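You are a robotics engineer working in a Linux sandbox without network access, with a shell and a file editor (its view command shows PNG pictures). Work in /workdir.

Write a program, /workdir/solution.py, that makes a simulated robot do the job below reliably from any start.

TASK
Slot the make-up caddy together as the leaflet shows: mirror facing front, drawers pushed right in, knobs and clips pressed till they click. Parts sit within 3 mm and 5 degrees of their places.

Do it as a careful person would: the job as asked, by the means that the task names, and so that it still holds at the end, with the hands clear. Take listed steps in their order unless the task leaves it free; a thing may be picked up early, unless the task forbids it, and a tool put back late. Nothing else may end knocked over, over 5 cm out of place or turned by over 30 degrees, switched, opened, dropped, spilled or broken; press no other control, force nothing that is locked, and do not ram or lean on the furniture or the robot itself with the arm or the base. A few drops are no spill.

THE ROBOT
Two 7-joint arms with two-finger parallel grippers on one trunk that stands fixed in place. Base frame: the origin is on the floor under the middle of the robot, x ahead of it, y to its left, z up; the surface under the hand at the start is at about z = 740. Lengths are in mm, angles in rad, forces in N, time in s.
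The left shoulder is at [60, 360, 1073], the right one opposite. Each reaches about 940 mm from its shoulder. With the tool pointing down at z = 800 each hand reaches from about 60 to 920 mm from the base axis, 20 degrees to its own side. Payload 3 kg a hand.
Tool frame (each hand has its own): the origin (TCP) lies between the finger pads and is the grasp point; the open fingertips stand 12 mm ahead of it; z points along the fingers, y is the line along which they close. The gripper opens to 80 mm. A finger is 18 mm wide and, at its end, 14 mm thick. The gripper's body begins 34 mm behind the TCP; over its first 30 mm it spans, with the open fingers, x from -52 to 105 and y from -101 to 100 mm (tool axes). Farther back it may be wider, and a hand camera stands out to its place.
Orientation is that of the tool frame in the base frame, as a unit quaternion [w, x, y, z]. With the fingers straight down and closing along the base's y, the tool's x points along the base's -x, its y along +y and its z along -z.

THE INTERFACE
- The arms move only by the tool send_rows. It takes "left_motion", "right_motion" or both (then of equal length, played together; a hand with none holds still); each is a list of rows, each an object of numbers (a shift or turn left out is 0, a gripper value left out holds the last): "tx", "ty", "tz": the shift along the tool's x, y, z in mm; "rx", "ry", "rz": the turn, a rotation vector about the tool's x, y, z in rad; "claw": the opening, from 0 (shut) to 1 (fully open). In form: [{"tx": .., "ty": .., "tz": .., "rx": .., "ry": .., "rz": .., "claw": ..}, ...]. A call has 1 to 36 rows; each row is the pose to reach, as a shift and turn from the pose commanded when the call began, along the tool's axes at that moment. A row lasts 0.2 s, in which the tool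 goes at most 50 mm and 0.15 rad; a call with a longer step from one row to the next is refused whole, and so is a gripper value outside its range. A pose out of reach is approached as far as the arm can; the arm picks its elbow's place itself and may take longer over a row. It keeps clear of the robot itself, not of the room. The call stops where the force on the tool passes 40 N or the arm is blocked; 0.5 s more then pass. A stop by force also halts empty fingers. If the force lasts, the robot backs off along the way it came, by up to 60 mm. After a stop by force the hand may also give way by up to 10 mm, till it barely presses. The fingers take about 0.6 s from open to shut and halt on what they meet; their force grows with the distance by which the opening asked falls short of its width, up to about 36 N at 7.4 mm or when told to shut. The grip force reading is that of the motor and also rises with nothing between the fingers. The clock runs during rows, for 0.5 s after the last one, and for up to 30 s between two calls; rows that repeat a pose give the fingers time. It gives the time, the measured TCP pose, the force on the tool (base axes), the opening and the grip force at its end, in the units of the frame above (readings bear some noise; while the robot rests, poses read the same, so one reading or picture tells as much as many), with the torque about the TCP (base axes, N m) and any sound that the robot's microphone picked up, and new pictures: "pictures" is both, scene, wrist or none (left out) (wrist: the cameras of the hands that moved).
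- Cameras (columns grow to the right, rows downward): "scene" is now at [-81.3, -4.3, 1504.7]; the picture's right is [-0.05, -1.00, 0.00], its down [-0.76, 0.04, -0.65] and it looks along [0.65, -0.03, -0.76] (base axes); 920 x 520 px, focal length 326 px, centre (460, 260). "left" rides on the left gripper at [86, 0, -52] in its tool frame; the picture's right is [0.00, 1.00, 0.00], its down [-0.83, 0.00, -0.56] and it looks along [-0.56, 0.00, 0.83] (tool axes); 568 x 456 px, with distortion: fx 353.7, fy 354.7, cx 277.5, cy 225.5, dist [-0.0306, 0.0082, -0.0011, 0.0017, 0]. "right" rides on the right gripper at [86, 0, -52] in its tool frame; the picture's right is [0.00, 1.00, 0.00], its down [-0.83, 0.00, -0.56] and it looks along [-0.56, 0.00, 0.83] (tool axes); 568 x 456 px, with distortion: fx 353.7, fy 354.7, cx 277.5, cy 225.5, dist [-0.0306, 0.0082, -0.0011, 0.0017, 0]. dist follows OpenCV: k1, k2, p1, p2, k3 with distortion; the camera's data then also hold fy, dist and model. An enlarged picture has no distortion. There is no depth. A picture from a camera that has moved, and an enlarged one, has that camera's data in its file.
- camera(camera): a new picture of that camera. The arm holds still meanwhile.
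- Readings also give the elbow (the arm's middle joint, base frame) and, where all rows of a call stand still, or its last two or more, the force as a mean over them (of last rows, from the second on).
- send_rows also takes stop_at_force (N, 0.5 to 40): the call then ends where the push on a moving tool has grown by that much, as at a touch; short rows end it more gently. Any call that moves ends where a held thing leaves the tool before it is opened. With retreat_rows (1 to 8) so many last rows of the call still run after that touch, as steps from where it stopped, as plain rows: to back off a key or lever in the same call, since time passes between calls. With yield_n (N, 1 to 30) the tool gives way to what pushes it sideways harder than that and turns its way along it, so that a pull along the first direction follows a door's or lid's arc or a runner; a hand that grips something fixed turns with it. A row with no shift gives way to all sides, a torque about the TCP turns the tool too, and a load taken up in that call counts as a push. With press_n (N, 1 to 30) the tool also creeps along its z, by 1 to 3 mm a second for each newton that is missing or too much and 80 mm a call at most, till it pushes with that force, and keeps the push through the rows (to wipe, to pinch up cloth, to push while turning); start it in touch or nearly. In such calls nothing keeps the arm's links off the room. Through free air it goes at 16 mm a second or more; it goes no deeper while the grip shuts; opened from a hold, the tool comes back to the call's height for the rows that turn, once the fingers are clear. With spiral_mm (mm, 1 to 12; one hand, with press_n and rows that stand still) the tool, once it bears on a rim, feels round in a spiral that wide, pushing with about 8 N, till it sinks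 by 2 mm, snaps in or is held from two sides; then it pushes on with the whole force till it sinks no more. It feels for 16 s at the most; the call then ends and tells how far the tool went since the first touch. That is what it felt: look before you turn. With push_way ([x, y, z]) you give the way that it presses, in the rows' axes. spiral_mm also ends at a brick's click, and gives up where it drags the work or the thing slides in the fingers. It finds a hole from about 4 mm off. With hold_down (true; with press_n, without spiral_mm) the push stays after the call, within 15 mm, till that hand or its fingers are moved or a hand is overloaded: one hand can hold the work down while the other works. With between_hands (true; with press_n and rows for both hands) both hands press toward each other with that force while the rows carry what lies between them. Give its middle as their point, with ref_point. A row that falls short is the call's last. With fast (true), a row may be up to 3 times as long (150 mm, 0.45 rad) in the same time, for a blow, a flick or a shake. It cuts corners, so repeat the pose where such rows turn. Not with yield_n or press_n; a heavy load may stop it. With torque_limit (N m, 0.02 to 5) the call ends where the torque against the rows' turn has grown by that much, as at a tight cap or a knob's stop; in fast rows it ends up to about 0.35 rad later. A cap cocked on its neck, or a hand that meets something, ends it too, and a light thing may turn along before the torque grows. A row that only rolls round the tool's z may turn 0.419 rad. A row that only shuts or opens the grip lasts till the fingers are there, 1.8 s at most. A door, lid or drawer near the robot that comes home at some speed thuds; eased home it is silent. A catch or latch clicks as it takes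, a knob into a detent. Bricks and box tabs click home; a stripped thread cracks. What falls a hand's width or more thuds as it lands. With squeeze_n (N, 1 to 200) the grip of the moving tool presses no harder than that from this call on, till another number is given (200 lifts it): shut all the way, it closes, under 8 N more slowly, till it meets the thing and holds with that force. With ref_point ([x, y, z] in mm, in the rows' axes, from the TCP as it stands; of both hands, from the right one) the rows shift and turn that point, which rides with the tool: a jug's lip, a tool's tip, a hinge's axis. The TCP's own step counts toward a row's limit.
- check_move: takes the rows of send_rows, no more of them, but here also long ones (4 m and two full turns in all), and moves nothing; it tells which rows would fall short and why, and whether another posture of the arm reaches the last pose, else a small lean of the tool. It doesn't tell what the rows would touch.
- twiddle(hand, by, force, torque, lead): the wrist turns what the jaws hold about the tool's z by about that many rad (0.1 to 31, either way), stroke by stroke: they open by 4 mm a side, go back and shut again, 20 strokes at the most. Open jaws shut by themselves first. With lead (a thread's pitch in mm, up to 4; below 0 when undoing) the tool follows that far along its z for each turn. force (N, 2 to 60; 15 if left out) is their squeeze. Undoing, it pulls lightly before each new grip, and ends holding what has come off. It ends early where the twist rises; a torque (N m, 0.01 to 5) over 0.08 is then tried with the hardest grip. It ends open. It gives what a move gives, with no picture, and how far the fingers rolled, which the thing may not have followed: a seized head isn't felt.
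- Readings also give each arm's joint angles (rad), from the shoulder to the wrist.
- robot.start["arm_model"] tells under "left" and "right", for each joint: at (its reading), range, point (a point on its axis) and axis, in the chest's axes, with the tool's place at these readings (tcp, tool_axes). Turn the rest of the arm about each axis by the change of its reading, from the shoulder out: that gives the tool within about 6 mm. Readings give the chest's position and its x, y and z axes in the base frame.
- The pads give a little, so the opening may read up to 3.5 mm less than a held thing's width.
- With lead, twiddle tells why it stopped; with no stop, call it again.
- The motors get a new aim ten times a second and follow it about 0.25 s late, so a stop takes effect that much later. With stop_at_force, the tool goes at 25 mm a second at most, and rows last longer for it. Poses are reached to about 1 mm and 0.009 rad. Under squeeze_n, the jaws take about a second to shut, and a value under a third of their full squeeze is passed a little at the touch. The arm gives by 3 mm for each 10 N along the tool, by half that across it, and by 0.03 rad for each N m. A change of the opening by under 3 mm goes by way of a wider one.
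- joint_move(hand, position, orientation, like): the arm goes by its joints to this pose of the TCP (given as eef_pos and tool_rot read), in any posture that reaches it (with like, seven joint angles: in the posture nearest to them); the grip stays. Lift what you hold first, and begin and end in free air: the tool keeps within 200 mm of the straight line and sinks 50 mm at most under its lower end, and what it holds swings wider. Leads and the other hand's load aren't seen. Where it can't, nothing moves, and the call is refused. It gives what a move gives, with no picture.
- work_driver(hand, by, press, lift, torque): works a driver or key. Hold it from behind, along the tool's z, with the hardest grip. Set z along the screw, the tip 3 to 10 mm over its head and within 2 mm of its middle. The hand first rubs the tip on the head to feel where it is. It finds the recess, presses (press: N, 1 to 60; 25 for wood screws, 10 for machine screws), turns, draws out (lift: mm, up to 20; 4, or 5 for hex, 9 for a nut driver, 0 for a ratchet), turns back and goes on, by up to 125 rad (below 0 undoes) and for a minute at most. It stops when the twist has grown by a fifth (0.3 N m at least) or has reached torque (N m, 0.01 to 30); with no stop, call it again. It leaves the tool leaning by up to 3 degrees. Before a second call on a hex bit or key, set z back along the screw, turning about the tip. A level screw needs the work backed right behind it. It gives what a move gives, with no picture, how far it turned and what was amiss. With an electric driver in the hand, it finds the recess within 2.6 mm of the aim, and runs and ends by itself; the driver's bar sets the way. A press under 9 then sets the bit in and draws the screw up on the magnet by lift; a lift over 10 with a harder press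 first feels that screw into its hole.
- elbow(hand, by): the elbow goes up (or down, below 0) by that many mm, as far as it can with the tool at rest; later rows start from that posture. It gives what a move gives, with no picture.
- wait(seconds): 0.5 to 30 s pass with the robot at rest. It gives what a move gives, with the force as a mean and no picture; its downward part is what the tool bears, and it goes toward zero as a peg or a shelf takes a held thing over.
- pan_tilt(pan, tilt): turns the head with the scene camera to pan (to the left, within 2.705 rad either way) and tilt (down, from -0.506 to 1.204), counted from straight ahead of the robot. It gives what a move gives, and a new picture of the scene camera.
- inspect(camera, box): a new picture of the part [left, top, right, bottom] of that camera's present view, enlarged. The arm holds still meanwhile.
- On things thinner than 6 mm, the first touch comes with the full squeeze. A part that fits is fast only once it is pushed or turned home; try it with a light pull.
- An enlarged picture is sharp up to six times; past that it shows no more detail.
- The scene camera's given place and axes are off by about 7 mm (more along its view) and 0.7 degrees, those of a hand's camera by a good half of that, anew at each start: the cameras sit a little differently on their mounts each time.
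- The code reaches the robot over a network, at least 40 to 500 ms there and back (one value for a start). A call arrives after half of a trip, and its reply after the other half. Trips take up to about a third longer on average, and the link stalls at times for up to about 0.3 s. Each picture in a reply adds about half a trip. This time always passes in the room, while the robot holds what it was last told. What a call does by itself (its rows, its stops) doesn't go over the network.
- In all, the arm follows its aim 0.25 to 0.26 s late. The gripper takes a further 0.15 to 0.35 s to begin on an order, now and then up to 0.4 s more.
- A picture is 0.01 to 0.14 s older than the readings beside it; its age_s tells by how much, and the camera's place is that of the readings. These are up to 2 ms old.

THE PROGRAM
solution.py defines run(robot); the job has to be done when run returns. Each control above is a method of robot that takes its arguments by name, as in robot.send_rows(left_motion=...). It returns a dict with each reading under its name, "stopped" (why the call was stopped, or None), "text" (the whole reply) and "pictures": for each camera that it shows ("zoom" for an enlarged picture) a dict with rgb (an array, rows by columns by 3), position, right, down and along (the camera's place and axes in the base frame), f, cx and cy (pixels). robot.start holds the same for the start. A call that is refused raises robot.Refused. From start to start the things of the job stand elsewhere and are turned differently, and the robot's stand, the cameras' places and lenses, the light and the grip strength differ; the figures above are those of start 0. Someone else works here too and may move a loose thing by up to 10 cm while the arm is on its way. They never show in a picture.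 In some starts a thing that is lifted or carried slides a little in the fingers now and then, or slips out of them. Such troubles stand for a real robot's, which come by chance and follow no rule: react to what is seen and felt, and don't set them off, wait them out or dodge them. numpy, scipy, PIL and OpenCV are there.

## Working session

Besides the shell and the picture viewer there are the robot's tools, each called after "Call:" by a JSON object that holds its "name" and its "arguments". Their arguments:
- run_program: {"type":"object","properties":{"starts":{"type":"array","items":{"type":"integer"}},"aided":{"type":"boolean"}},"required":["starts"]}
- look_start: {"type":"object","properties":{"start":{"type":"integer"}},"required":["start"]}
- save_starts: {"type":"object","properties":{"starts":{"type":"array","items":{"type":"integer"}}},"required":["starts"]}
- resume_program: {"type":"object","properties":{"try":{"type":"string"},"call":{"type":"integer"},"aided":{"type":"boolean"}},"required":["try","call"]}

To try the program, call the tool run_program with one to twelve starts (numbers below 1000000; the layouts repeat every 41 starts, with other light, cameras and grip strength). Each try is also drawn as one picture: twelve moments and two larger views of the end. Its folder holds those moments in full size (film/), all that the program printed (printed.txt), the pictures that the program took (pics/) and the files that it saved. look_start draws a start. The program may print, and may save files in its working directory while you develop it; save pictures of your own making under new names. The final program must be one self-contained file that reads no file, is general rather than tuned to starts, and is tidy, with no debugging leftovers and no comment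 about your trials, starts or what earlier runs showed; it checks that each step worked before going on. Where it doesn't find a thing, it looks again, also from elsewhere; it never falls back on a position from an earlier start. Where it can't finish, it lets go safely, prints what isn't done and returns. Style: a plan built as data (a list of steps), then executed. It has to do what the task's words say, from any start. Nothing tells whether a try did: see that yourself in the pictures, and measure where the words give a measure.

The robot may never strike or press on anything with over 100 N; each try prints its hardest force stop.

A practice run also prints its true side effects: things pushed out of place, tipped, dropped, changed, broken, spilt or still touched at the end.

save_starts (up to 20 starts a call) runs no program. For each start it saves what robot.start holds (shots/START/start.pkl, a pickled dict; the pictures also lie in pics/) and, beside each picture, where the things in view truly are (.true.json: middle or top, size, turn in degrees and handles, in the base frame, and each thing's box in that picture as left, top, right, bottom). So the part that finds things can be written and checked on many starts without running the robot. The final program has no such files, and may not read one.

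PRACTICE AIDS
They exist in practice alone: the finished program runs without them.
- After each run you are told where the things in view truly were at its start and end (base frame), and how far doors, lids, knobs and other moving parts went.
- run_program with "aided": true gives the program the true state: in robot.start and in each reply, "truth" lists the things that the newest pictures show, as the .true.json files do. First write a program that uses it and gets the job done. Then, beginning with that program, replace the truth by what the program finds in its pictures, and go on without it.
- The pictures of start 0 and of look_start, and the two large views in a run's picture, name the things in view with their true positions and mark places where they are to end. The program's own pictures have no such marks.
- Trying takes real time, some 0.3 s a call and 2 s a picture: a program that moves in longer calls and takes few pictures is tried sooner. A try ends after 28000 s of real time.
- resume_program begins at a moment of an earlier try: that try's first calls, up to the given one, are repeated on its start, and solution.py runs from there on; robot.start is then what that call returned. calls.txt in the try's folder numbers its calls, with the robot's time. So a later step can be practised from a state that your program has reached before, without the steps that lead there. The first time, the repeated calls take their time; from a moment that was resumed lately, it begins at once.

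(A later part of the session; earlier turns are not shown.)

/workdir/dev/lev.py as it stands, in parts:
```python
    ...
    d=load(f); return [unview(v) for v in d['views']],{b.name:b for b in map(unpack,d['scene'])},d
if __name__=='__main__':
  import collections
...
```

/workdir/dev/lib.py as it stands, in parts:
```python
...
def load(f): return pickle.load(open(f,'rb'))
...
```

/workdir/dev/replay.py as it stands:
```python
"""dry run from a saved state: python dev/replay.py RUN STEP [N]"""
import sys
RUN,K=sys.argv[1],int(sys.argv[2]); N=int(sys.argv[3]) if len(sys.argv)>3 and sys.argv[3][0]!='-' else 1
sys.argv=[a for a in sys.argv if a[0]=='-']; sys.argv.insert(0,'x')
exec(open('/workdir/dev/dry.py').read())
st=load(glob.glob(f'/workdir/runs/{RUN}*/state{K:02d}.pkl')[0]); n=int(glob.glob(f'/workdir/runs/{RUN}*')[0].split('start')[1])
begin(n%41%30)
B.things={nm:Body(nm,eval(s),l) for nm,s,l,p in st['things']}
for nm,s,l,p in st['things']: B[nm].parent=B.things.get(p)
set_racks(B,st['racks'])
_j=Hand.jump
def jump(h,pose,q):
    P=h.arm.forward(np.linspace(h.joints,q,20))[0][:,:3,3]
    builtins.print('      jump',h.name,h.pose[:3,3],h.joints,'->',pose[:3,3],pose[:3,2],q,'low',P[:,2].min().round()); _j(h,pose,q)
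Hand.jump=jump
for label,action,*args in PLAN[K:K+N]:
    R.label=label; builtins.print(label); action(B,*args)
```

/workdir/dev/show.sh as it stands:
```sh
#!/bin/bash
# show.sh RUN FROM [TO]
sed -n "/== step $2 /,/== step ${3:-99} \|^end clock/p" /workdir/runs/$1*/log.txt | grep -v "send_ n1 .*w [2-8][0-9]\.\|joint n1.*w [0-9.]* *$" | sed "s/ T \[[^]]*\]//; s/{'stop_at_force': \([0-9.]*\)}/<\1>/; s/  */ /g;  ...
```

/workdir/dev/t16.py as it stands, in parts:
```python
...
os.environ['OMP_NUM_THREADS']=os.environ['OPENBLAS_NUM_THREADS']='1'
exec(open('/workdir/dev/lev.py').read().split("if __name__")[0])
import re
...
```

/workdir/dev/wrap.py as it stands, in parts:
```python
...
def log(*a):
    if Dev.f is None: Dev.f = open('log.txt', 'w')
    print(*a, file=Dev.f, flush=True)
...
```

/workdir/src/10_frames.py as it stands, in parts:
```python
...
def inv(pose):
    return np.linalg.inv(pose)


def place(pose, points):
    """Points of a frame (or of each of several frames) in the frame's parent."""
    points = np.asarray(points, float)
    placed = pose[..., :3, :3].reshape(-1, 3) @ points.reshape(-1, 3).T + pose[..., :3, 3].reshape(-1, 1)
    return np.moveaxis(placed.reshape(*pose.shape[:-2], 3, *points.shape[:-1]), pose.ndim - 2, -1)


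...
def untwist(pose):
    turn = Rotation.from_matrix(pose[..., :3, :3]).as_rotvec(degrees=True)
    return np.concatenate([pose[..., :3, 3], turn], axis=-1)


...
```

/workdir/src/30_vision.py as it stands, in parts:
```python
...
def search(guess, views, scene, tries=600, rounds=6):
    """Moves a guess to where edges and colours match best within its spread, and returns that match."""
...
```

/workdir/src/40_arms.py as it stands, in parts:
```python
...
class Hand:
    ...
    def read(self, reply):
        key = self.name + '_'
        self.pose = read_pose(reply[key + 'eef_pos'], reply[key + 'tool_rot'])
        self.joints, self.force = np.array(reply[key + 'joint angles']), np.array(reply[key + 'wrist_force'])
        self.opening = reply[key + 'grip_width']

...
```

```bash
cd /workdir && W=160 dev/show.sh 024_start5 21 22 | head -24; sed -n 1506,1680p runs/024_start5/log.txt | grep -v "send_ n1 \|^  grasp" | sed "s/ T \[[^]]*\]//; s/{'stop_at_force': \([0-9.]*\)}/<\1>/; s/  */ /g; s/send_ //" | cut -c1-140 | grep -v "^#.*w 80\|^#.*w 79" | head -90
```

```text
== step 21 left clip calls 779 clock 1633 real 2065
 > make_room left clip
 grasp 0.2s -inf right left clip None
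 grasp 0.2s -inf left left clip None
 > set_aside left clip
 < set_aside 3s False
 grasp 0.2s -inf right left clip None
 grasp 0.3s -inf left left clip None
 < make_room 4s None
 > pick_up left clip
 grasp 0.0s -inf left left clip None
 grasp 0.0s -inf right left clip None
 grasp 0.0s -inf left left clip None
 grasp 0.0s -inf right left clip None
 grasp 0.0s -inf left left clip None
TROUBLE there is no room to grip the left clip
 > regroup
#780 1642.1 l n8 [ -0.5 0.2 -30.1] <8> -> [ 505.2 155.4 1048.8] F [ 1.2 -0.5 0.3] w 79.6 
#781 1644.4 r n8 [ 0.5 -0.8 -30.2] <8> -> [ 538. -29.8 1019.7] F [ 0.1 -0.3 -0.1] w 79.9 
 f185 0.2s track base [ 0.01 0.22 0.04 -0.08 -0.04 -0.12] sup 0.82
 < regroup
== step 21 left clip calls 785 clock 1654 real 2084
 > make_room left clip
 grasp 0.2s -inf right left clip None
== step 23 look it over calls 928 clock 1970 real 2511
 f212 3.2s track base [ 0.05 -0.22 -0.34 0.01 0.11 0.08] sup 0.68
 f213 0.1s track right post wall [ 0.02 0.28 0.24 -0.33 -0.14 -0.27] sup 0.82
 PLACED right post wall [-0.02 -0.36 -0.08 -0.42 -0.05 -0.04] [0.24 0.43]
 f214 0.6s track left post wall [-0.03 -0.22 0.11 -0.3 -0.32 0.01] sup 0.72
 PLACED left post wall [ 0.14 -0.65 -0.08 -0.44 -0.2 0.17] [0.15 0.51]
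 f215 0.1s track right side wall [-0.28 0.55 0.69 -0.23 -0.28 -0.6 ] sup 0.87
 PLACED right side wall [-0.3 -0.11 0.13 -0.17 0.06 -0.14] [0.29 0.23]
 f216 0.1s track left side wall [-0.37 0.15 -0.35 0.28 -0.01 -0.25] sup 0.79
 PLACED left side wall [-0.3 -0.24 -0.15 -0.03 -0.07 -0.15] [0.44 0.17]
 f217 0.1s track back board [-0.23 -1.15 0.87 -1.37 0.17 0.09] sup 0.80
 PLACED back board [-0.35 -2.15 0.88 -1.37 0.17 0.09] [1.46 1.38]
 f218 0.1s track right pocket front [-0.02 0.1 -0.36 0.28 0.27 0.09] sup 0.91
 PLACED right pocket front [-0.11 0.19 -0.36 0.28 0.27 0.09] [0.38 0.4 ]
 f219 0.1s track right divider [-0.12 -0.09 0.55 -0.02 0.06 -0.04] sup 0.86
 PLACED right divider [-0.15 -0.09 0.55 -0.02 0.06 -0.04] [0.57 0.07]
 f220 0.1s track left divider [-0.17 0.43 -0.22 0.07 0.23 0.19] sup 0.84
 PLACED left divider [-0.28 0.46 -0.22 0.07 0.23 0.19] [0.51 0.31]
 f221 0.1s track shelf [ 0. -0. 0. 0. -0. 0.] sup 0.00
 PLACED shelf [-0. -0. 0. -0. -0. 0.] [inf inf]
 f222 0.1s track window board [ 0.19 -0.22 0.34 0.07 -0.07 -0.06] sup 0.79
 PLACED window board [ 0.19 -0.22 0.34 0.07 -0.07 -0.06] [0.45 0.11]
 f223 0.1s track lower drawer [ 0.33 -0.11 -0.06 0.99 0.43 0.17] sup 0.91
 PLACED lower drawer [-0.77 0.38 0.45 0.72 0.53 -0.01] [0.76 0.89]
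 f224 0.4s track upper drawer [-0.32 -0.09 -0. 0.41 0. -0.23] sup 0.67
 PLACED upper drawer [ 0.17 0.36 1.29 1.66 0.17 -0.14] [1.32 1.68]
 f225 0.3s track lower knob [-0.44 -0.17 -0.02 -0.16 0. -0.05] sup 0.66
 PLACED lower knob [-0.44 -0.17 -0.04 -0.16 0. -0.05] [0.47 0.17]
 f226 0.3s track upper knob [-0.33 -0.13 0.03 0.03 -0.02 -0.25] sup 0.58
 PLACED upper knob [-0.31 -0.13 0.04 0.03 -0.02 -0.25] [0.36 0.25]
 f227 0.3s track mirror [-2.9 0.14 0.82 0.27 -0.03 -0.23] sup 0.91
 PLACED mirror [-2.88 0.31 0.81 0.27 -0.03 -0.23] [3.01 0.35]
 f228 0.4s track right clip [-0.52 0.41 -0.55 -0.12 -0.67 -0.18] sup 0.73
 PLACED right clip [-0.45 0.4 -0.55 -0.12 -0.67 -0.18] [0.86 0.7 ]
 f229 0.4s track cup [-1.88 -0.45 -0.25 -0.67 1.32 0.5 ] sup 0.71
 PLACED cup [-4.77 -2.04 -1.12 -1.33 1.63 -0.45] [3.65 2.15]
 > make_room left pocket front
 < make_room 0s None
 > pick_up left pocket front
 f230 0.1s | left pocket front [ 0. 0.12 0.06 -0.07 -0.05 -0.06] sup 0.92 n 162
#941 2010.1 l n8 [ -7.2 -0. -27.1] <12> -> [694.1 212.8 804.6] F [-0.2 0.2 -0.8] w 70.9 
 < pick_up 16s None
 > hand_over left pocket front
 meeting 0.2s 173 grasps (array([534.55, 140.34, 917.68, 103.94, 66.93, -78.36]), array([ 22.82, -0. , -10.78, 0. , -30. , 0. ]))
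#943 2018.2 l n6 [-24.8 -0.6 -91.7] -> [694.3 210.7 900.5] F [-0.7 0.4 -0.4] w 70.9 
#944 2022.5 l joint n1 [0 0 0] -> [534.5 140.6 917.9] F [-0.2 0.2 -0.4] w 70.9 
 f231 0.3s | left pocket front [-0.02 0.2 -0.32 0.04 0.03 -0.06] sup 0.96 n 252
#950 2032.8 r n5 [ 0.5 0.2 47.8] -> [548.3 87. 954.2] F [ 0. 0.5 -1.2] w 16.8 
#951 2035.0 r n7 [ 0. 0. 22.] <6> -> [542.1 101.8 939.5] F [ 0.8 0.2 -0.3] w 16.8 
 < hand_over 35s True
 > hand_over left pocket front
 meeting 0.9s 2 grasps None
 meeting 0.4s 280 grasps (array([ 593.79, -140.55, 947.82, -98.02, 53.58, 113.47]), array([-41.4 , 0. , 30.57, 109.58, 0. , 142.8 ]))
#957 2049.5 r n6 [-45.2 -50.8 -66.3] -> [ 540.3 100.3 1035.2] F [ 0. 0.8 -0.5] w 4.3 
#958 2052.0 r joint n1 [0 0 0] -> [ 593.9 -140.8 1035.4] F [ 0.3 -0.1 -0.3] w 4.3 
#959 2054.0 r n6 [ 84.4 -21.4 -4.2] -> [ 593.6 -141. 948.5] F [ 0. 0.6 -0.7] w 4.3 
 f232 0.3s | left pocket front [-1.2 0.23 3.57 0.66 -1.62 0.17] sup 0.90 n 126
#965 2062.6 l n5 [ 0.9 0.8 44.3] -> [ 551.1 -79.6 1008.3] F [ 1.2 -0.5 -0.1] w 17.0 
#966 2064.7 l n7 [-0. -0. 22.] <6> -> [550.7 -87.4 987.8] F [ 0.3 -0.4 0.3] w 17.0 
#969 2069.3 r n6 [ 0. -0. -25.] -> [ 612.2 -158.5 946.3] F [0.1 0. 0.1] w 17.2 
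#970 2070.9 r n4 [ 0. 0. -45.] -> [ 645.4 -189.4 943.9] F [ 0.1 -0.2 0. ] w 17.2 
 < hand_over 35s True
 > hand_over left pocket front
#971 2075.2 r joint n1 [0 0 0] -> [ 339.6 -390.2 1139.9] F [0.3 0. 0.9] w 17.2 
 meeting 0.3s 160 grasps (array([ 481.7 , 136.22, 931.95, -68.91, -104.75, 128.6 ]), array([ 9.68, 0. , -4.51, 0. , -30. , 0. ]))
#972 2079.3 l n8 [ -25.8 -34.3 -130.2] -> [ 548.8 -88.6 1125.3] F [-0.1 0.6 -0.6] w 4.0 
#973 2082.4 l joint n1 [0 0 0] -> [ 482.3 136.5 1124.9] F [ 0.5 -0.8 -0.5] w 4.0 
#974 2085.3 l n11 [105.3 161.7 -4.9] -> [481. 136.6 932. ] F [ 0.2 -0.5 0.5] w 4.0 
#975 2088.5 r joint n1 [0 0 0] -> [528.9 36. 995.6] F [-0.4 -0.1 0.3] w 17.2 
 f233 0.3s | left pocket front [-1.32 -0.11 3.03 0. -1.52 0.3 ] sup 0.97 n 172
#980 2094.2 r n5 [ 0.4 0.3 45. ] -> [504.8 65.7 972. ] F [-0.4 0.4 -0.6] w 17.4 
#981 2096.3 r n7 [ 0. 0. 22.] <6> -> [492.2 79.5 960.6] F [ 0.7 -0.4 -0.2] w 17.4 
#984 2101.4 l n7 [ 0. -0. -25.] -> [496.1 156. 931.1] F [ 0.4 -0.1 0.1] w 16.9 
#985 2103.0 l n4 [ -0. -0. -45.] -> [519.8 194.5 930. ] F [0.2 0.1 0.2] w 16.9 
 < hand_over 41s True
 > hand_over left pocket front
#986 2106.5 l joint n1 [0 0 0] -> [ 339.8 390. 1140.4] F [-0.1 0.3 0.3] w 16.9 
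 meeting 1.0s 2 grasps None
 meeting 0.3s 269 grasps (array([584.87, 18.96, 964.03, -87.9 , 111.69, 69.54]), array([-41.4 , 0. , 30.57, 109.58, 0. , 142.8 ]))
#987 2110.3 r n5 [ -8.1 62.8 -40.3] -> [ 490.8 80.8 1035.5] F [ 0.3 -0.3 -0.4] w 4.7 
#988 2112.4 r joint n1 [0 0 0] -> [ 584.5 19.4 1035. ] F [ 0.1 -0.1 1. ] w 4.7 
#989 2114.2 r n5 [ 52. -27.8 39.5] -> [584.6 19.9 964.1] F [ 0.6 -0.2 0. ] w 4.7 
#990 2117.4 l joint n1 [0 0 0] -> [600.9 136. 991.9] F [-0.7 -0.9 0.9] w 16.9 
 f234 0.3s | left pocket front [ 0.05 0.23 -0.42 0.3 0.45 0.56] sup 0.93 n 122
#995 2123.2 l n6 [ 0. 0.5 48.5] -> [588.3 98. 964.1] F [-0.1 -0.7 -0.4] w 17.1 
#996 2125.3 l n7 [-0. 0. 22.] <6> -> [582. 81. 951.3] F [-0.8 0.5 -0.7] w 17.1 
#999 2129.9 r n6 [ 0. -0. -25.] -> [590. -1.3 978.1] F [-0.4 1. 0.2] w 16.7 
#1000 2131.4 r n4 [ -0. 0. -45.] -> [ 599.1 -37.2 1003.4] F [0.7 0.8 0.2] w 16.7 
 < hand_over 39s True
 > hand_over left pocket front
```

View /workdir/runs/024_start5/f091.jpg

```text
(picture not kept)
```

```bash
cd /workdir && for s in 3 4 5 7 8 10 11 12 13; do echo "-- $s"; grep "PLACED mirror\|PLACED cup" runs/024_start$s/log.txt | cut -c1-90 | awk 'NR<=2{print} {l=$0; if(/mirror/)m=$0; else c=$0} END{print "last",m; print "last",c}'; done; grep "^left clip\|^right clip" runs/024_start5/log.txt;  W=160 dev/show.sh 024_start13 19 20 | head -60
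```

```text
-- 3
  PLACED mirror [-0.33 -0.02  0.75  0.12  0.05  0.11] [0.81 0.18]
  PLACED cup [-0.43 -1.63 -0.73 -0.91 -0.02  0.64] [1.2  1.12]
last   PLACED mirror [-0.57  0.04  0.52  0.1   0.05  0.12] [0.75 0.17]
last   PLACED cup [-1.43 -2.62 -1.45 -1.64  0.24  0.76] [2.26 1.83]
-- 4
  PLACED mirror [ 0.04 -0.01  1.22  0.42 -0.03  0.08] [1.25 0.42]
  PLACED cup [ 0.49 -1.44 -0.3  -0.78  0.35 -0.79] [1.15 1.17]
last   PLACED mirror [-0.05  0.01  0.46  0.14 -0.01  0.19] [0.47 0.24]
last   PLACED cup [ 1.42 -3.57 -0.3  -1.68 -0.66 -1.09] [2.29 2.11]
-- 5
  PLACED mirror [-0.34  0.16  0.73 -0.01  0.06 -0.14] [0.81 0.15]
  PLACED cup [-1.74 -1.   -0.89 -0.64  0.32 -0.95] [1.77 1.19]
last   PLACED mirror [-1.31  0.42  0.37  0.49 -0.58 -0.57] [1.73 0.94]
last   PLACED cup [-1.91 -1.09 -0.81 -0.83 -0.03 -0.16] [2.13 0.85]
-- 7
  PLACED mirror [ 0.51  0.06  0.8  -0.1   0.1   0.04] [0.99 0.15]
  PLACED cup [-2.75 -1.43 -0.15  0.1  -0.16 -0.14] [3.27 0.24]
last   PLACED mirror [-0.37  0.16  0.27  0.27  0.14  0.34] [0.39 0.46]
last   PLACED cup [-1.24 -1.34 -0.31 -0.05 -0.85 -0.31] [2.39 0.91]
-- 8
  PLACED mirror [ 0.24  0.03  0.93 -0.21  0.04 -0.09] [0.98 0.23]
  PLACED cup [-0.23  0.7  -0.32 -0.36  0.45 -0.65] [1.07 0.87]
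last   PLACED mirror [-0.23 -0.13  0.53  0.04  0.09  0.01] [0.58 0.1 ]
last   PLACED cup [ 1.51 -1.83 -0.52 -1.9  -0.87 -0.75] [0.95 2.22]
-- 10
  PLACED mirror [ 0.71 -0.12  0.3  -0.23 -0.13 -0.08] [0.69 0.28]
  PLACED cup [-0.58  0.49 -0.42  0.26  0.06  0.07] [0.72 0.28]
last   PLACED mirror [ 0.49  0.28  0.3   0.11 -0.02  0.28] [0.6 0.3]
last   PLACED cup [ 0.81 -0.6   0.33 -0.09 -0.59 -0.53] [0.68 0.8 ]
-- 11
  PLACED mirror [ 1.26  0.29  0.74  0.09 -0.02  0.08] [1.46 0.12]
  PLACED cup [ 1.57 -1.49  0.16 -1.15 -0.56 -0.38] [1.2  1.34]
last   PLACED mirror [ 0.64  0.16  0.27 -0.03 -0.05  0.11] [0.69 0.13]
last   PLACED cup [ 1.79 -0.75 -0.25 -0.93 -0.79 -0.85] [1.14 1.49]
-- 12
  PLACED mirror [ 0.78 -0.11  0.68 -0.05 -0.08  0.26] [1.01 0.27]
  PLACED cup [-1.58 -1.31 -0.3  -1.42  0.03 -0.3 ] [1.58 1.46]
last   PLACED mirror [ 0.28  0.11  0.39  0.18 -0.05  0.25] [0.46 0.31]
last   PLACED cup [-0.11 -3.68 -0.56 -1.67 -0.88 -0.65] [2.46 1.99]
-- 13
  PLACED cup [-0.57 -0.   -0.    0.23  0.33 -0.04] [0.35 0.4 ]
  PLACED cup [ 0.85 -1.38 -1.11 -0.81 -0.85 -0.37] [1.31 1.24]
last 
last   PLACED cup [ 1.79 -1.37 -0.75 -0.64 -1.14 -0.57] [1.37 1.43]
left clip None [718.73 -30.17 740.19  -0.79   0.73 124.84]
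right clip base [ 48.5  20.  151.8  -0.    0.   90. ]
== step 19 mirror calls 750 clock 1532 real 2187
 > make_room mirror
 grasp 0.2s -3.6 left mirror [ 0. 0. 73.] z [ 0. 0. -1.] x [-1. 0. -0.] turn 0 lean 3
 < make_room 0s left
 grasp 0.2s -3.6 left mirror [ 0. 0. 73.] z [ 0. 0. -1.] x [-1. 0. -0.] turn 0 lean 3
 f173 0.2s | pocket rack [ 0.8 0.08 -0.46 -0. 0.26 -0.24] sup 0.88 n 232
 f174 0.0s | mirror [-0.17 0.3 0.15 0.28 -0.03 0.22] sup 0.94 n 87
#755 1543.3 l n6 [ 0.1 1. 48.6] -> [787.4 192.4 840.2] F [-0.6 0. 0.1] w 25.9 
#756 1545.2 l n7 [-0. 0. 22.] <6> -> [788.6 192.7 827.1] F [-0.3 0.3 -1.3] w 25.9 STOP stopped in row 6 (left hand): force 
#757 1546.3 l n2 [ 0. 0. -0.7] -> [786.9 192.6 827.7] F [0.3 0.1 0.6] w 25.9 
#758 1548.5 l n8 [ -0.5 -1.2 -50.6] -> [782.8 192. 878.4] F [ 0.3 -0.8 -0.4] w 25.9 
 grasp 0.4s -5.9 left mirror [ 0. 0. 73.] z [ 0. 0. -1.] x [-1. 0. -0.] turn 0 lean 3
 f175 0.3s | pocket rack [-0.13 -0.05 -0.02 -0.01 0.21 -0.04] sup 0.89 n 230
 f176 0.1s | mirror [-0.08 0.06 0.18 0.07 -0.05 0.04] sup 0.91 n 89
#763 1554.9 l n6 [ 0.1 0.1 48. ] -> [786.8 193. 839.7] F [ 0.2 -0.2 -0.2] w 26.0 
#764 1556.9 l n7 [ 0. 0. 22.] <6> -> [788.4 193.3 825. ] F [ 0.3 -0.8 -0.8] w 26.0 STOP stopped in row 7 (left hand): force 
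#765 1558.0 l n2 [ 0. 0. -0.7] -> [788.3 193.2 824.9] F [0.4 0.3 1.5] w 26.0 
#766 1560.2 l n8 [ -0.9 -0.5 -52.6] -> [784. 192.7 877.4] F [ 0.8 -0.7 0.4] w 26.0 
 grasp 0.3s -6.8 left mirror [ 0. 0. 73.] z [ 0. 0. -1.] x [-1. 0. -0.] turn 0 lean 3
 f177 0.3s | pocket rack [-0.2 -0.08 -0.23 -0.02 0.12 -0.02] sup 0.90 n 228
 f178 0.1s | mirror [-0.06 0.08 0.17 0.08 0.01 -0.05] sup 0.90 n 87
#771 1566.6 l n6 [-0. -0.1 48.2] -> [786.2 192.5 838.8] F [0.1 0.4 0.5] w 26.1 
#772 1568.4 l n7 [ 0. 0. 22.] <6> -> [788.1 193.8 825. ] F [ 0.2 -0.2 -0.2] w 26.1 STOP stopped in row 6 (left hand): force 
#773 1569.5 l n2 [-0. 0. -0.7] -> [787.9 193.6 826.4] F [ 0.2 -0.1 0.1] w 26.1 
#774 1571.7 l n8 [ -1.5 -0.9 -52.4] -> [784. 191.1 877.3] F [ 0.8 -0.3 0.1] w 26.1 
 grasp 0.3s -inf left mirror None
TROUBLE there is no room to grip the mirror
 > regroup
#775 1574.1 l n7 [ -1.4 -0.5 -29.3] <8> -> [781.9 190.1 908.4] F [ 0.7 -0.2 -0.7] w 26.1 
#776 1576.2 r n7 [ -0.5 -0.2 -29.7] <8> -> [ 492.8 -212.4 880.7] F [-0.3 -0.1 -0.2] w 79.8 
#780 1588.3 r n5 [-0.2 -0. 76.6] -> [403.4 -96. 958. ] F [-0.9 -0.7 -0.5] w 79.8 
 f179 0.2s track base [-0.53 -0.46 0.32 0.11 0.08 -0.08] sup 0.81
 < regroup
== step 19 mirror calls 781 clock 1588 real 2241
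 > make_room mirror
 grasp 0.3s -inf left mirror None
 grasp 0.3s -inf left mirror None
 grasp 0.3s -inf left mirror None
 grasp 0.4s -inf left mirror None
 < make_room 1s None
 > pick_up mirror
 grasp 0.0s -inf left mirror None
 grasp 0.0s -inf right mirror None
 grasp 0.0s -inf right mirror None
 grasp 0.0s -inf left mirror None
TROUBLE there is no room to grip the mirror
 > regroup
#782 1592.8 l n8 [ 0.1 -0. -30.3] <8> -> [ 340.7 390.5 1169.6] F [ 0.2 -0.4 0.5] w 26.1 
#783 1594.9 r n7 [ -0.1 -0.6 -29.6] <8> -> [402.8 -94.9 987.8] F [ 0.2 0.8 -0.3] w 79.8 
#785 1597.6 r n4 [ 0.2 1.3 -47. ] -> [ 403.3 -96.4 1034.2] F [-0.3 0.2 0.8] w 79.8 
#788 1603.9 r n5 [-0.2 -0. 76.3] -> [402.2 -97.2 955.5] F [-0.1 -0.3 -0.8] w 79.8 
 f180 0.2s track base [-0.02 0.41 -0.05 0.08 0.03 -0.04] sup 0.83
 < regroup
== step 19 mirror calls 789 clock 1604 real 2258
 > make_room mirror
 grasp 0.3s -inf left mirror None
 grasp 0.2s -inf left mirror None
 grasp 0.3s -inf left mirror None
 grasp 0.3s -inf left mirror None
 < make_room 1s None
```

```bash
cd /workdir && cat > /tmp/t.py <<'E'
exec(open('/workdir/dev/lev.py').read().split("if __name__")[0])
import re
for r in sorted(glob.glob('runs/02[34]_start*')):
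    try: st=load(r+'/state19.pkl')
    except Exception: continue
    t=open(r+'/log.txt').read(); t=t[t.index('== step 19'):]
    g=re.search(r'grasp .*left mirror (.*)',t).group(0)
    m=re.search(r"#\d+ \S+ l send_ n\d+ .*'stop_at_force': 6} -> \[([^\]]*)\](.*)",t)
    p=np.array(m.group(1).split(),float)
    print(r[5:], untwist(st['racks'])[[0,1,2,5]], place(inv(st['racks']),p), g[10:16],g[38:], m.group(2)[:70])
E
python /tmp/t.py; grep -n "^#75[4-8] " runs/024_start13/log.txt; grep -i leaflet -r shots/13/pics/*scene*.true.json | head -c 300; python - <<'E'
import json,glob
for s in (0,3,13,4):
    t=json.load(open(glob.glob(f'/workdir/shots/{s}/pics/*scene*.true.json')[0]))
    t=t['things'] if isinstance(t,dict) else t
    print(s,[(x['name'],x.get('centre'),x.get('yaw')) for x in t if 'mirror' in x['name'] or 'leaf' in x['name'] or 'card' in x['name']])
E
```

```text
024_start10 [793.25 -74.47 740.02   0.07] [ -5.14 266.77  78.88]  -3.3  3.] z [ 0.  0. -1.] x [-1.  0. -0.] turn 0 lean 3  F [-0.2 -0.4 -0.1] T [-0.03 -0.03 -0.01] w 26.0  
024_start11 [792.93 -74.78 739.82  -0.05] [ -7.57 266.97  78.28]  -2.2  3.] z [ 0.  0. -1.] x [-1.  0. -0.] turn 0 lean 3  F [-1.  -0.3  0.2] T [ 0.02 -0.05  0.  ] w 25.8  
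024_start12 [793.02 -74.68 739.45   0.02] [ -5.14 266.88  78.15]  -3.6  3.] z [ 0.  0. -1.] x [-1.  0. -0.] turn 0 lean 3  F [-1.   0.7 -1.1] T [-0.01  0.02  0.04] w 25.6  
024_start13 [792.86 -74.83 739.69   0.01] [ -4.21 267.53  87.41]  -3.6  3.] z [ 0.  0. -1.] x [-1.  0. -0.] turn 0 lean 3  F [-0.3  0.3 -1.3] T [ 0.02 -0.02  0.  ] w 25.9 STOP stopped in row 6
024_start3 [ 792.82 -175.11  740.46   -0.14] [ -4.77 267.2   78.24]  -3.9  3.] z [ 0.  0. -1.] x [-1.  0. -0.] turn 0 lean 3  F [ 0.7 -0.2  0.1] T [-0.02 -0.02 -0.02] w 25.9  
024_start4 [ 793.52 -174.86  739.27    0.15] [ -4.93 266.97  78.83]  -3.9  3.] z [ 0.  0. -1.] x [-1.  0. -0.] turn 0 lean 3  F [ 0.6  0.1 -0.1] T [-0.03  0.   -0.05] w 25.9  
024_start5 [ 792.9  -124.55  740.13    0.04] [ -5.92 268.16  78.37]  -4.0  3.] z [ 0.  0. -1.] x [-1.  0. -0.] turn 0 lean 3  F [ 0.3  0.3 -0.3] T [-0.02  0.   -0.03] w 25.5  
024_start7 [842.84 -75.   739.91  -0.13] [ -6.25 267.49  79.09]  -3.3  3.] z [ 0.  0. -1.] x [-1.  0. -0.] turn 0 lean 3  F [-1.3 -0.1  1.3] T [-0.02  0.01 -0.01] w 25.6  
024_start8 [792.72 -75.23 740.1   -0.08] [ -5.38 267.83  79.6 ]  -3.0  3.] z [ 0.  0. -1.] x [-1.  0. -0.] turn 0 lean 3  F [-1.   0.1  0.3] T [-0.06 -0.01  0.01] w 25.3  
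932:#754 1541.4 l send_ n1 [0 0 0] 0.31875  -> [783.1 192.1 888.3] F [-0.6  0.   0.6] T [ 0.   -0.04 -0.01] w 25.9  
933:#755 1543.3 l send_ n6 [ 0.1  1.  48.6]   -> [787.4 192.4 840.2] F [-0.6  0.   0.1] T [ 0.01 -0.04 -0.02] w 25.9  
934:#756 1545.2 l send_ n7 [-0.  0. 22.]  {'stop_at_force': 6} -> [788.6 192.7 827.1] F [-0.3  0.3 -1.3] T [ 0.02 -0.02  0.  ] w 25.9 STOP stopped in row 6 (left hand): force 
935:#757 1546.3 l send_ n2 [ 0.   0.  -0.7]   -> [786.9 192.6 827.7] F [0.3 0.1 0.6] T [ 0.    0.   -0.01] w 25.9  
936:#758 1548.5 l send_ n8 [ -0.5  -1.2 -50.6]   -> [782.8 192.  878.4] F [ 0.3 -0.8 -0.4] T [ 0.01  0.02 -0.02] w 25.9  
0 [('arched mirror', [790.0, 192.0, 783.0], -90.0)]
3 [('arched mirror', [790.0, 92.0, 783.0], -90.0)]
13 [('arched mirror', [790.0, 192.0, 783.0], -90.0)]
4 [('arched mirror', [790.0, 92.0, 783.0], -90.0)]
```

View /workdir/runs/024_start13/f177.jpg

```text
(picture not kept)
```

```bash
cd /workdir && f() { sed "s/ T \[[^]]*\]//; s/{'stop_at_force': \([0-9.]*\)}/<\1>/; s/  */ /g; s/send_ //" | cut -c1-${1:-260}; }; sed -n 1954,1961p runs/024_start5/log.txt | f; echo; sed -n 3057,3065p runs/024_start5/log.txt | f; echo; grep -n "leant" runs/024_start9/log.txt | head -2 | f 420; W=170 dev/show.sh 024_start9 16 17 | head -24; grep -h "STOP" runs/02[34]*/log.txt | grep -v "hand): force\|left the tool" | f 230 | cut -d' ' -f1,3,4,9- | head -30
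```

```text
#1195 2566.4 l n4 [ -0. -0. -45.] -> [486.8 226.1 933.5] F [0.3 0.2 0.4] w 17.6 
 < hand_over 33s True
 > hand_over left pocket front
#1196 2571.3 l joint n1 [0 0 0] -> [ 340. 389.8 1140.3] F [ 0. -0.2 -0.5] w 17.6 
 meeting 0.9s 1 grasps None
 meeting 0.2s 291 grasps (array([ 634.74, 23.63, 956.91, -105.6 , 98.33, 82.09]), array([ 10.67, 0. , -3.85, 0. , -15. , 0. ]))
#1197 2576.6 r joint n1 [0 0 0] -> [551.2 63.4 944.3] F [ 0.7 -1.7 0.9] w 4.6 STOP stopped (right hand): the force on the tool passed its limit at 46 N (the readings are from after the stop) heard=pop
TROUBLE the right arm was stopped on its way

 < make_room 0s None
 > pick_up left pocket front
 grasp 0.4s -2.0 left left pocket front [16. 0. 52.] z [ 0. 0. -1.] x [-1. 0. -0.] turn 0 lean 0
 grasp 0.2s -1.3 right left pocket front [-26.6 0. 42.38] z [ 0.26 0. -0.97] x [0.97 0. 0.26] turn 0 lean 0
 grasp 0.0s -3.8 right left pocket front [-39.51 0. 42.5 ] z [ 0.97 0. -0.26] x [0.26 0. 0.97] turn 0 lean 0
 grasp 0.0s -3.8 right left pocket front [-39.51 0. 42.5 ] z [ 0.97 0. -0.26] x [0.26 0. 0.97] turn 0 lean 0
#1869 4085.4 l joint n1 [0 0 0] -> [ 339.3 390.1 1139.9] F [ 0.1 -0.1 0.1] w 80.1 
#1870 4093.3 r n34 [ -90.1 -457.6 234.6] -> [392.8 297. 815.4] F [ 0.6 0.6 -0.1] w 80.1 right hand out of reach, approached as far as the arm can: row 32 (row 32: the arm would meet the robot's body; short by 16.0 mm and 0.07 rad)
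TROUBLE the right arm was stopped on its way

811:#637 1270.7 r joint n1 [0 0 0] -> [ 486.9 -358.9 809.4] F [-0.2 -0.7 -0.6] w 3.7 STOP stopped (right hand): the arm was blocked (forearm on something outside) the right forearm leant on something, up to 52 N the right forearm leant on something, up to 52 N=
815:#639 1275.3 r n7 [ -0.1 0. -29.8] <8> -> [ 479.1 -349. 836.1] F [-0.1 0.7 -0.3] w 3.7 STOP stopped in row 7 (right hand): the arm was blocked the right forearm leant on something, up to 27 N the right forearm leant on something, up to 27 N=
== step 16 upper drawer calls 625 clock 1240 real 1736
 grasp 0.1s -5.7 right upper drawer [-43.25 -27. 33. ] z [ 0. 0.34 -0.94] x [-0. -0.94 -0.34] turn 0 lean 0
 > make_room upper drawer
 grasp 0.1s -5.7 right upper drawer [-43.25 -27. 33. ] z [ 0. 0.34 -0.94] x [-0. -0.94 -0.34] turn 0 lean 0
 < make_room 0s right
 grasp 0.1s -5.7 right upper drawer [-43.25 -27. 33. ] z [ 0. 0.34 -0.94] x [-0. -0.94 -0.34] turn 0 lean 0
#627 1252.8 r n21 [ 303.5 1.5 -251.2] -> [ 482.1 -187.4 1214.6] F [0. 0.9 0.6] w 79.5 
 f146 0.2s | upper drawer [ 0.14 0.45 0.04 -0.06 -0.05 -0.07] sup 0.81 n 431
#632 1260.5 r n1 [0 0 0] 0.19375 -> [ 456.6 -380.1 838.7] F [0.2 0.8 0.2] w 15.3 
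#633 1262.2 r n6 [-0.2 0.5 48.1] -> [ 472.1 -376.9 792.6] F [-0.4 1.5 0.9] w 15.3 
#634 1264.2 r n7 [-0. 0. 22.] <6> -> [ 480.4 -375.7 772.7] F [-0.3 0. 0.3] w 15.3 
#635 1265.3 r n1 [0 0 0] 0.0 -> [ 480.4 -375.8 772.7] F [0.5 0.2 0. ] w 3.7 
#636 1267.7 r n9 [ -9.6 -0. -26.3] <12> -> [ 480. -375.3 800.6] F [ 0.2 -0.7 -1.5] w 3.7 
#637 1270.7 r joint n1 [0 0 0] -> [ 486.9 -358.9 809.4] F [-0.2 -0.7 -0.6] w 3.7 STOP stopped (right hand): the arm was blocked (forearm on something outside) the right f
TROUBLE the right arm was stopped on its way
 > regroup
#638 1272.6 l n7 [ 0.3 -0. -29.9] <8> -> [ 339.2 390.5 1169.6] F [ 0.6 -0.2 -0.3] w 79.6 
#639 1275.3 r n7 [ -0.1 0. -29.8] <8> -> [ 479.1 -349. 836.1] F [-0.1 0.7 -0.3] w 3.7 STOP stopped in row 7 (right hand): the arm was blocked the right forearm leant on s
TROUBLE in regroup there is no free way for the right hand
 > regroup
#641 1278.8 l n7 [ -0.1 0.4 -29.8] <8> -> [ 340. 390. 1170.2] F [-0.8 -0.1 -0.5] w 79.6 
#642 1280.3 r n8 [ -0.1 0.1 -30.1] <8> -> [ 474.2 -350. 850.6] F [ 0.5 0. -0.6] w 3.7 STOP stopped in row 5 (right hand): the arm was blocked the right forearm leant on s
#643 1281.2 l joint n1 [0 0 0] -> [ 339.6 390.1 1139.8] F [-0.7 0.1 0.3] w 79.6 the right forearm leant on something, up to 8 N the right forearm leant on something, up t
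TROUBLE in regroup there is no free way for the right hand
#881 r n1 -> [ 631.7 -379. 757.6] F [-0.4 0.5 0.1] w 12.4 STOP stopped in row 1 (right hand): the force on the tool passed its limit at 40 N (the readings are from after the stop) 
#1197 r joint -> [551.2 63.4 944.3] F [ 0.7 -1.7 0.9] w 4.6 STOP stopped (right hand): the force on the tool passed its limit at 46 N (the readings are from after the stop) heard=pop
#1375 l joint -> [473.4 8.8 871.7] F [-0.5 2.1 11.8] w 5.9 STOP stopped (left hand): the force on the tool passed its limit at 40 N (the readings are from after the stop) heard=pop
#1378 l n3 -> [472.7 9.7 855.2] F [0.2 1.3 4.3] w 5.0 STOP stopped in row 3 (left hand): the force on the tool passed its limit at 60 N (the readings are from after the stop) 
#257 r n7 -> [534.7 367.7 755. ] F [-0.3 -0.2 0.1] w 35.1 STOP stopped in row 7 (right hand): the force on the tool passed its limit at 40 N (the readings are from after the stop) 
#637 r joint -> [ 486.9 -358.9 809.4] F [-0.2 -0.7 -0.6] w 3.7 STOP stopped (right hand): the arm was blocked (forearm on something outside) the right forearm leant on something, up to 52 N the right forearm lean
#639 r n7 <8> -> [ 479.1 -349. 836.1] F [-0.1 0.7 -0.3] w 3.7 STOP stopped in row 7 (right hand): the arm was blocked the right forearm leant on something, up to 27 N the right forearm leant on something, u
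#642 r n8 <8> -> [ 474.2 -350. 850.6] F [ 0.5 0. -0.6] w 3.7 STOP stopped in row 5 (right hand): the arm was blocked the right forearm leant on something, up to 15 N the right forearm leant on something, u
#645 r n7 ] <8> -> [ 473.4 -349.2 851.9] F [-0.2 -0.2 -0.7] w 3.7 STOP stopped in row 2 (right hand): the arm was blocked the right forearm leant on something, up to 34 N the right forearm leant on something
#648 r n8 ] <8> -> [ 472.7 -347.6 854.9] F [-0.7 0.2 0.2] w 3.7 STOP stopped in row 2 (right hand): the arm was blocked the right forearm leant on something, up to 29 N the right forearm leant on something, u
#651 r n8 ] <8> -> [ 473. -346.8 855.2] F [-0.4 -0.1 -0.2] w 3.7 STOP stopped in row 2 (right hand): the arm was blocked (forearm on something outside) the right forearm leant on something, up to 28 N the r
#654 r n7 ] <8> -> [ 472.9 -346.2 855.5] F [-0.4 0.3 -0.4] w 3.7 STOP stopped in row 2 (right hand): the arm was blocked (forearm on something outside) the right forearm leant on something, up to 30 N the ri
#657 r n7 <8> -> [ 472.7 -345.8 855.5] F [ 0.4 0. -0.8] w 3.7 STOP stopped in row 2 (right hand): the arm was blocked (forearm on something outside) the right forearm leant on something, up to 24 N the right f
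#660 r n7 <8> -> [ 471.9 -345.8 857. ] F [-0.9 -0.2 -1.2] w 3.7 STOP stopped in row 2 (right hand): the arm was blocked the right forearm leant on something, up to 15 N the right forearm leant on something
#663 r n7 ] <8> -> [ 471.1 -344.8 858.3] F [-1.1 -0.7 0.1] w 3.7 STOP stopped in row 2 (right hand): the arm was blocked the right forearm leant on something, up to 32 N the right forearm leant on something,
#666 r n8 ] <8> -> [ 471. -344.8 860. ] F [ 0.2 -0.1 -0.3] w 3.7 STOP stopped in row 2 (right hand): the arm was blocked the right forearm leant on something, up to 32 N the right forearm leant on something, 
#669 r n7 <8> -> [ 471.1 -343.9 861.4] F [ 0.2 0.4 -1.3] w 3.7 STOP stopped in row 2 (right hand): the arm was blocked (forearm on something outside) the right forearm leant on something, up to 20 N the right
#672 r n7 ] <8> -> [ 470.9 -342.5 863.3] F [ 0.1 1.1 -0.5] w 3.7 STOP stopped in row 2 (right hand): the arm was blocked the right forearm leant on something, up to 36 N hardest press of base, trunk or arm s
#675 r n8 <8> -> [ 470.9 -341.7 863.7] F [ 0.7 -0.4 -0.1] w 3.7 STOP stopped in row 2 (right hand): the arm was blocked (forearm on something outside) the right forearm leant on something, up to 38 N hardes
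#678 r n8 ] <8> -> [ 470. -341.3 865.3] F [ 0.2 -0.5 -0.8] w 3.7 STOP stopped in row 2 (right hand): the arm was blocked the right forearm leant on something, up to 32 N hardest press of base, trunk or arm so
#681 r n8 <8> -> [ 470.2 -340.8 865.6] F [ 0.5 -0.4 -0.5] w 3.7 STOP stopped in row 2 (right hand): the arm was blocked (forearm on something outside) the right forearm leant on something, up to 32 N harde
#684 r n7 ] <8> -> [ 470. -339.6 867.2] F [-0.1 0.3 -0.5] w 3.7 STOP stopped in row 2 (right hand): the arm was blocked (forearm on something outside) the right forearm leant on something, up to 30 N hardest
#687 r n8 <8> -> [ 469.8 -339.1 868.1] F [-0.5 0. -0.7] w 3.7 STOP stopped in row 2 (right hand): the arm was blocked the right forearm leant on something, up to 37 N hardest press of base, trunk or arm s
#690 r n8 <8> -> [ 469.5 -337.7 869.3] F [-0.1 0.4 0.2] w 3.7 STOP stopped in row 2 (right hand): the arm was blocked (forearm on something outside) the right forearm leant on something, up to 29 N hardest 
#693 r n7 ] <8> -> [ 468.5 -337.3 871.6] F [-0.5 -0.1 -0.5] w 3.7 STOP stopped in row 2 (right hand): the arm was blocked the right forearm leant on something, up to 23 N hardest press of base, trunk or arm 
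#696 r n7 ] <8> -> [ 467.7 -335.9 873.6] F [-0.5 -0.3 0.4] w 3.7 STOP stopped in row 2 (right hand): the arm was blocked (forearm on something outside) the right forearm leant on something, up to 27 N hardes
#699 r n8 ] <8> -> [ 467.3 -335. 874.9] F [ 0.5 -0.1 -0.3] w 3.7 STOP stopped in row 2 (right hand): the arm was blocked (forearm on something outside) the right forearm leant on something, up to 32 N harde
#702 r n8 <8> -> [ 466.8 -334.5 875.9] F [1.2 0.4 0.3] w 3.7 STOP stopped in row 2 (right hand): the arm was blocked (forearm on something outside) the right forearm leant on something, up to 37 N hardest
#705 r n8 <8> -> [ 466. -333.5 877. ] F [ 0.6 0.4 -0.5] w 3.7 STOP stopped in row 2 (right hand): the arm was blocked (forearm on something outside) the right forearm leant on something, up to 36 N hardes
#708 r n7 <8> -> [ 465.5 -332.2 878.1] F [ 0.2 0.1 -0.5] w 3.7 STOP stopped in row 2 (right hand): the arm was blocked (forearm on something outside) the right forearm leant on something, up to 36 N hardest p
```

```bash
cd /workdir && ls runs/024_start9 | grep -v "^f[0-9]\|^state"; grep -n "^63[5-9] \|^63[5-9]:" runs/024_start9/calls.txt | cut -c1-300; python dev/replay.py 024_start9 16 -v 2>&1 | cut -c1-250 | head -30
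```

```text
calls.txt
film
film.png
log.txt
pics
printed.txt
solution.py
635:635 1265.3 s send_rows
636:636 1267.7 s send_rows
637:637 1270.7 s joint_move
638:638 1272.6 s send_rows
639:639 1275.3 s send_rows
upper drawer
     right upper drawer -5.7 0.1s [-43.25 -27.    33.  ] z [ 0.    0.34 -0.94] x [-0.   -0.94 -0.34] turn 0 lean 0
     right upper drawer -5.7 0.1s [-43.25 -27.    33.  ] z [ 0.    0.34 -0.94] x [-0.   -0.94 -0.34] turn 0 lean 0
     right upper drawer -5.7 0.1s [-43.25 -27.    33.  ] z [ 0.    0.34 -0.94] x [-0.   -0.94 -0.34] turn 0 lean 0
      jump right [ 340. -390. 1215.] [-0.11 -0.88 -0.    2.45  0.    1.57 -0.11] -> [ 499.97 -200.01 1120.  ] [ 0. -0. -1.] [ 0.35 -0.27 -0.    2.24  0.    1.17  0.03] low 1120.0
      jump right [ 499.97 -200.01 1120.  ] [ 0.35 -0.27 -0.    2.24  0.    1.17  0.03] -> [ 456.48 -380.5   838.47] [ 0.34  0.06 -0.94] [-0.34  0.14  0.09  2.87 -0.6  -0.23  0.18] low 838.0
      jump right [ 480.03 -376.23  825.05] [-0.26  0.23  0.06  2.8  -0.49 -0.24  0.12] -> [ 441.32 -217.72 1215.  ] [ 0.    0.34 -0.94] [ 0.21 -0.54 -0.01  2.28  0.35  1.34 -1.42] low 825.0
      jump left [ 340.  390. 1140.] [-0.1  -0.91 -0.    2.65 -0.    1.4  -0.1 ] -> [ 615.99 -105.11  964.05] [-0.33 -0.12 -0.94] [ 0.6   0.83  0.03  1.08  0.27  1.45 -2.23] low 964.0
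      jump left [ 615.99 -105.11  964.05] [ 0.6   0.83  0.03  1.08  0.27  1.45 -2.23] -> [ 587.66 -106.52  991.14] [-0.13  0.   -0.99] [ 0.7   0.63  0.01  1.34  0.08  1.27 -2.47] low 964.0
     right upper drawer -2.8 0.5s [ -0.   -61.26  30.5 ] z [ 0.    0.87 -0.5 ] x [-0.   -0.5  -0.87] turn 0 lean 0
      jump right [ 441.94 -158.59  900.82] [ 0.45 -0.05  0.01  2.67  0.74  0.47 -1.76] -> [ 484.69 -218.04  900.  ] [ 0.01  0.87 -0.5 ] [-0.03  0.15  0.03  2.51  1.32  1.1  -2.6 ] low 883.0
      jump left [ 587.66 -106.52  991.14] [ 0.7   0.63  0.01  1.34  0.08  1.27 -2.47] -> [536.06  23.6  991.14] [-0.07 -0.12 -0.99] [ 0.58  0.19  0.01  2.05  0.17  0.91 -1.62] low 991.0
upper drawer: 1.3 mm and 0.0 degrees from its place
```

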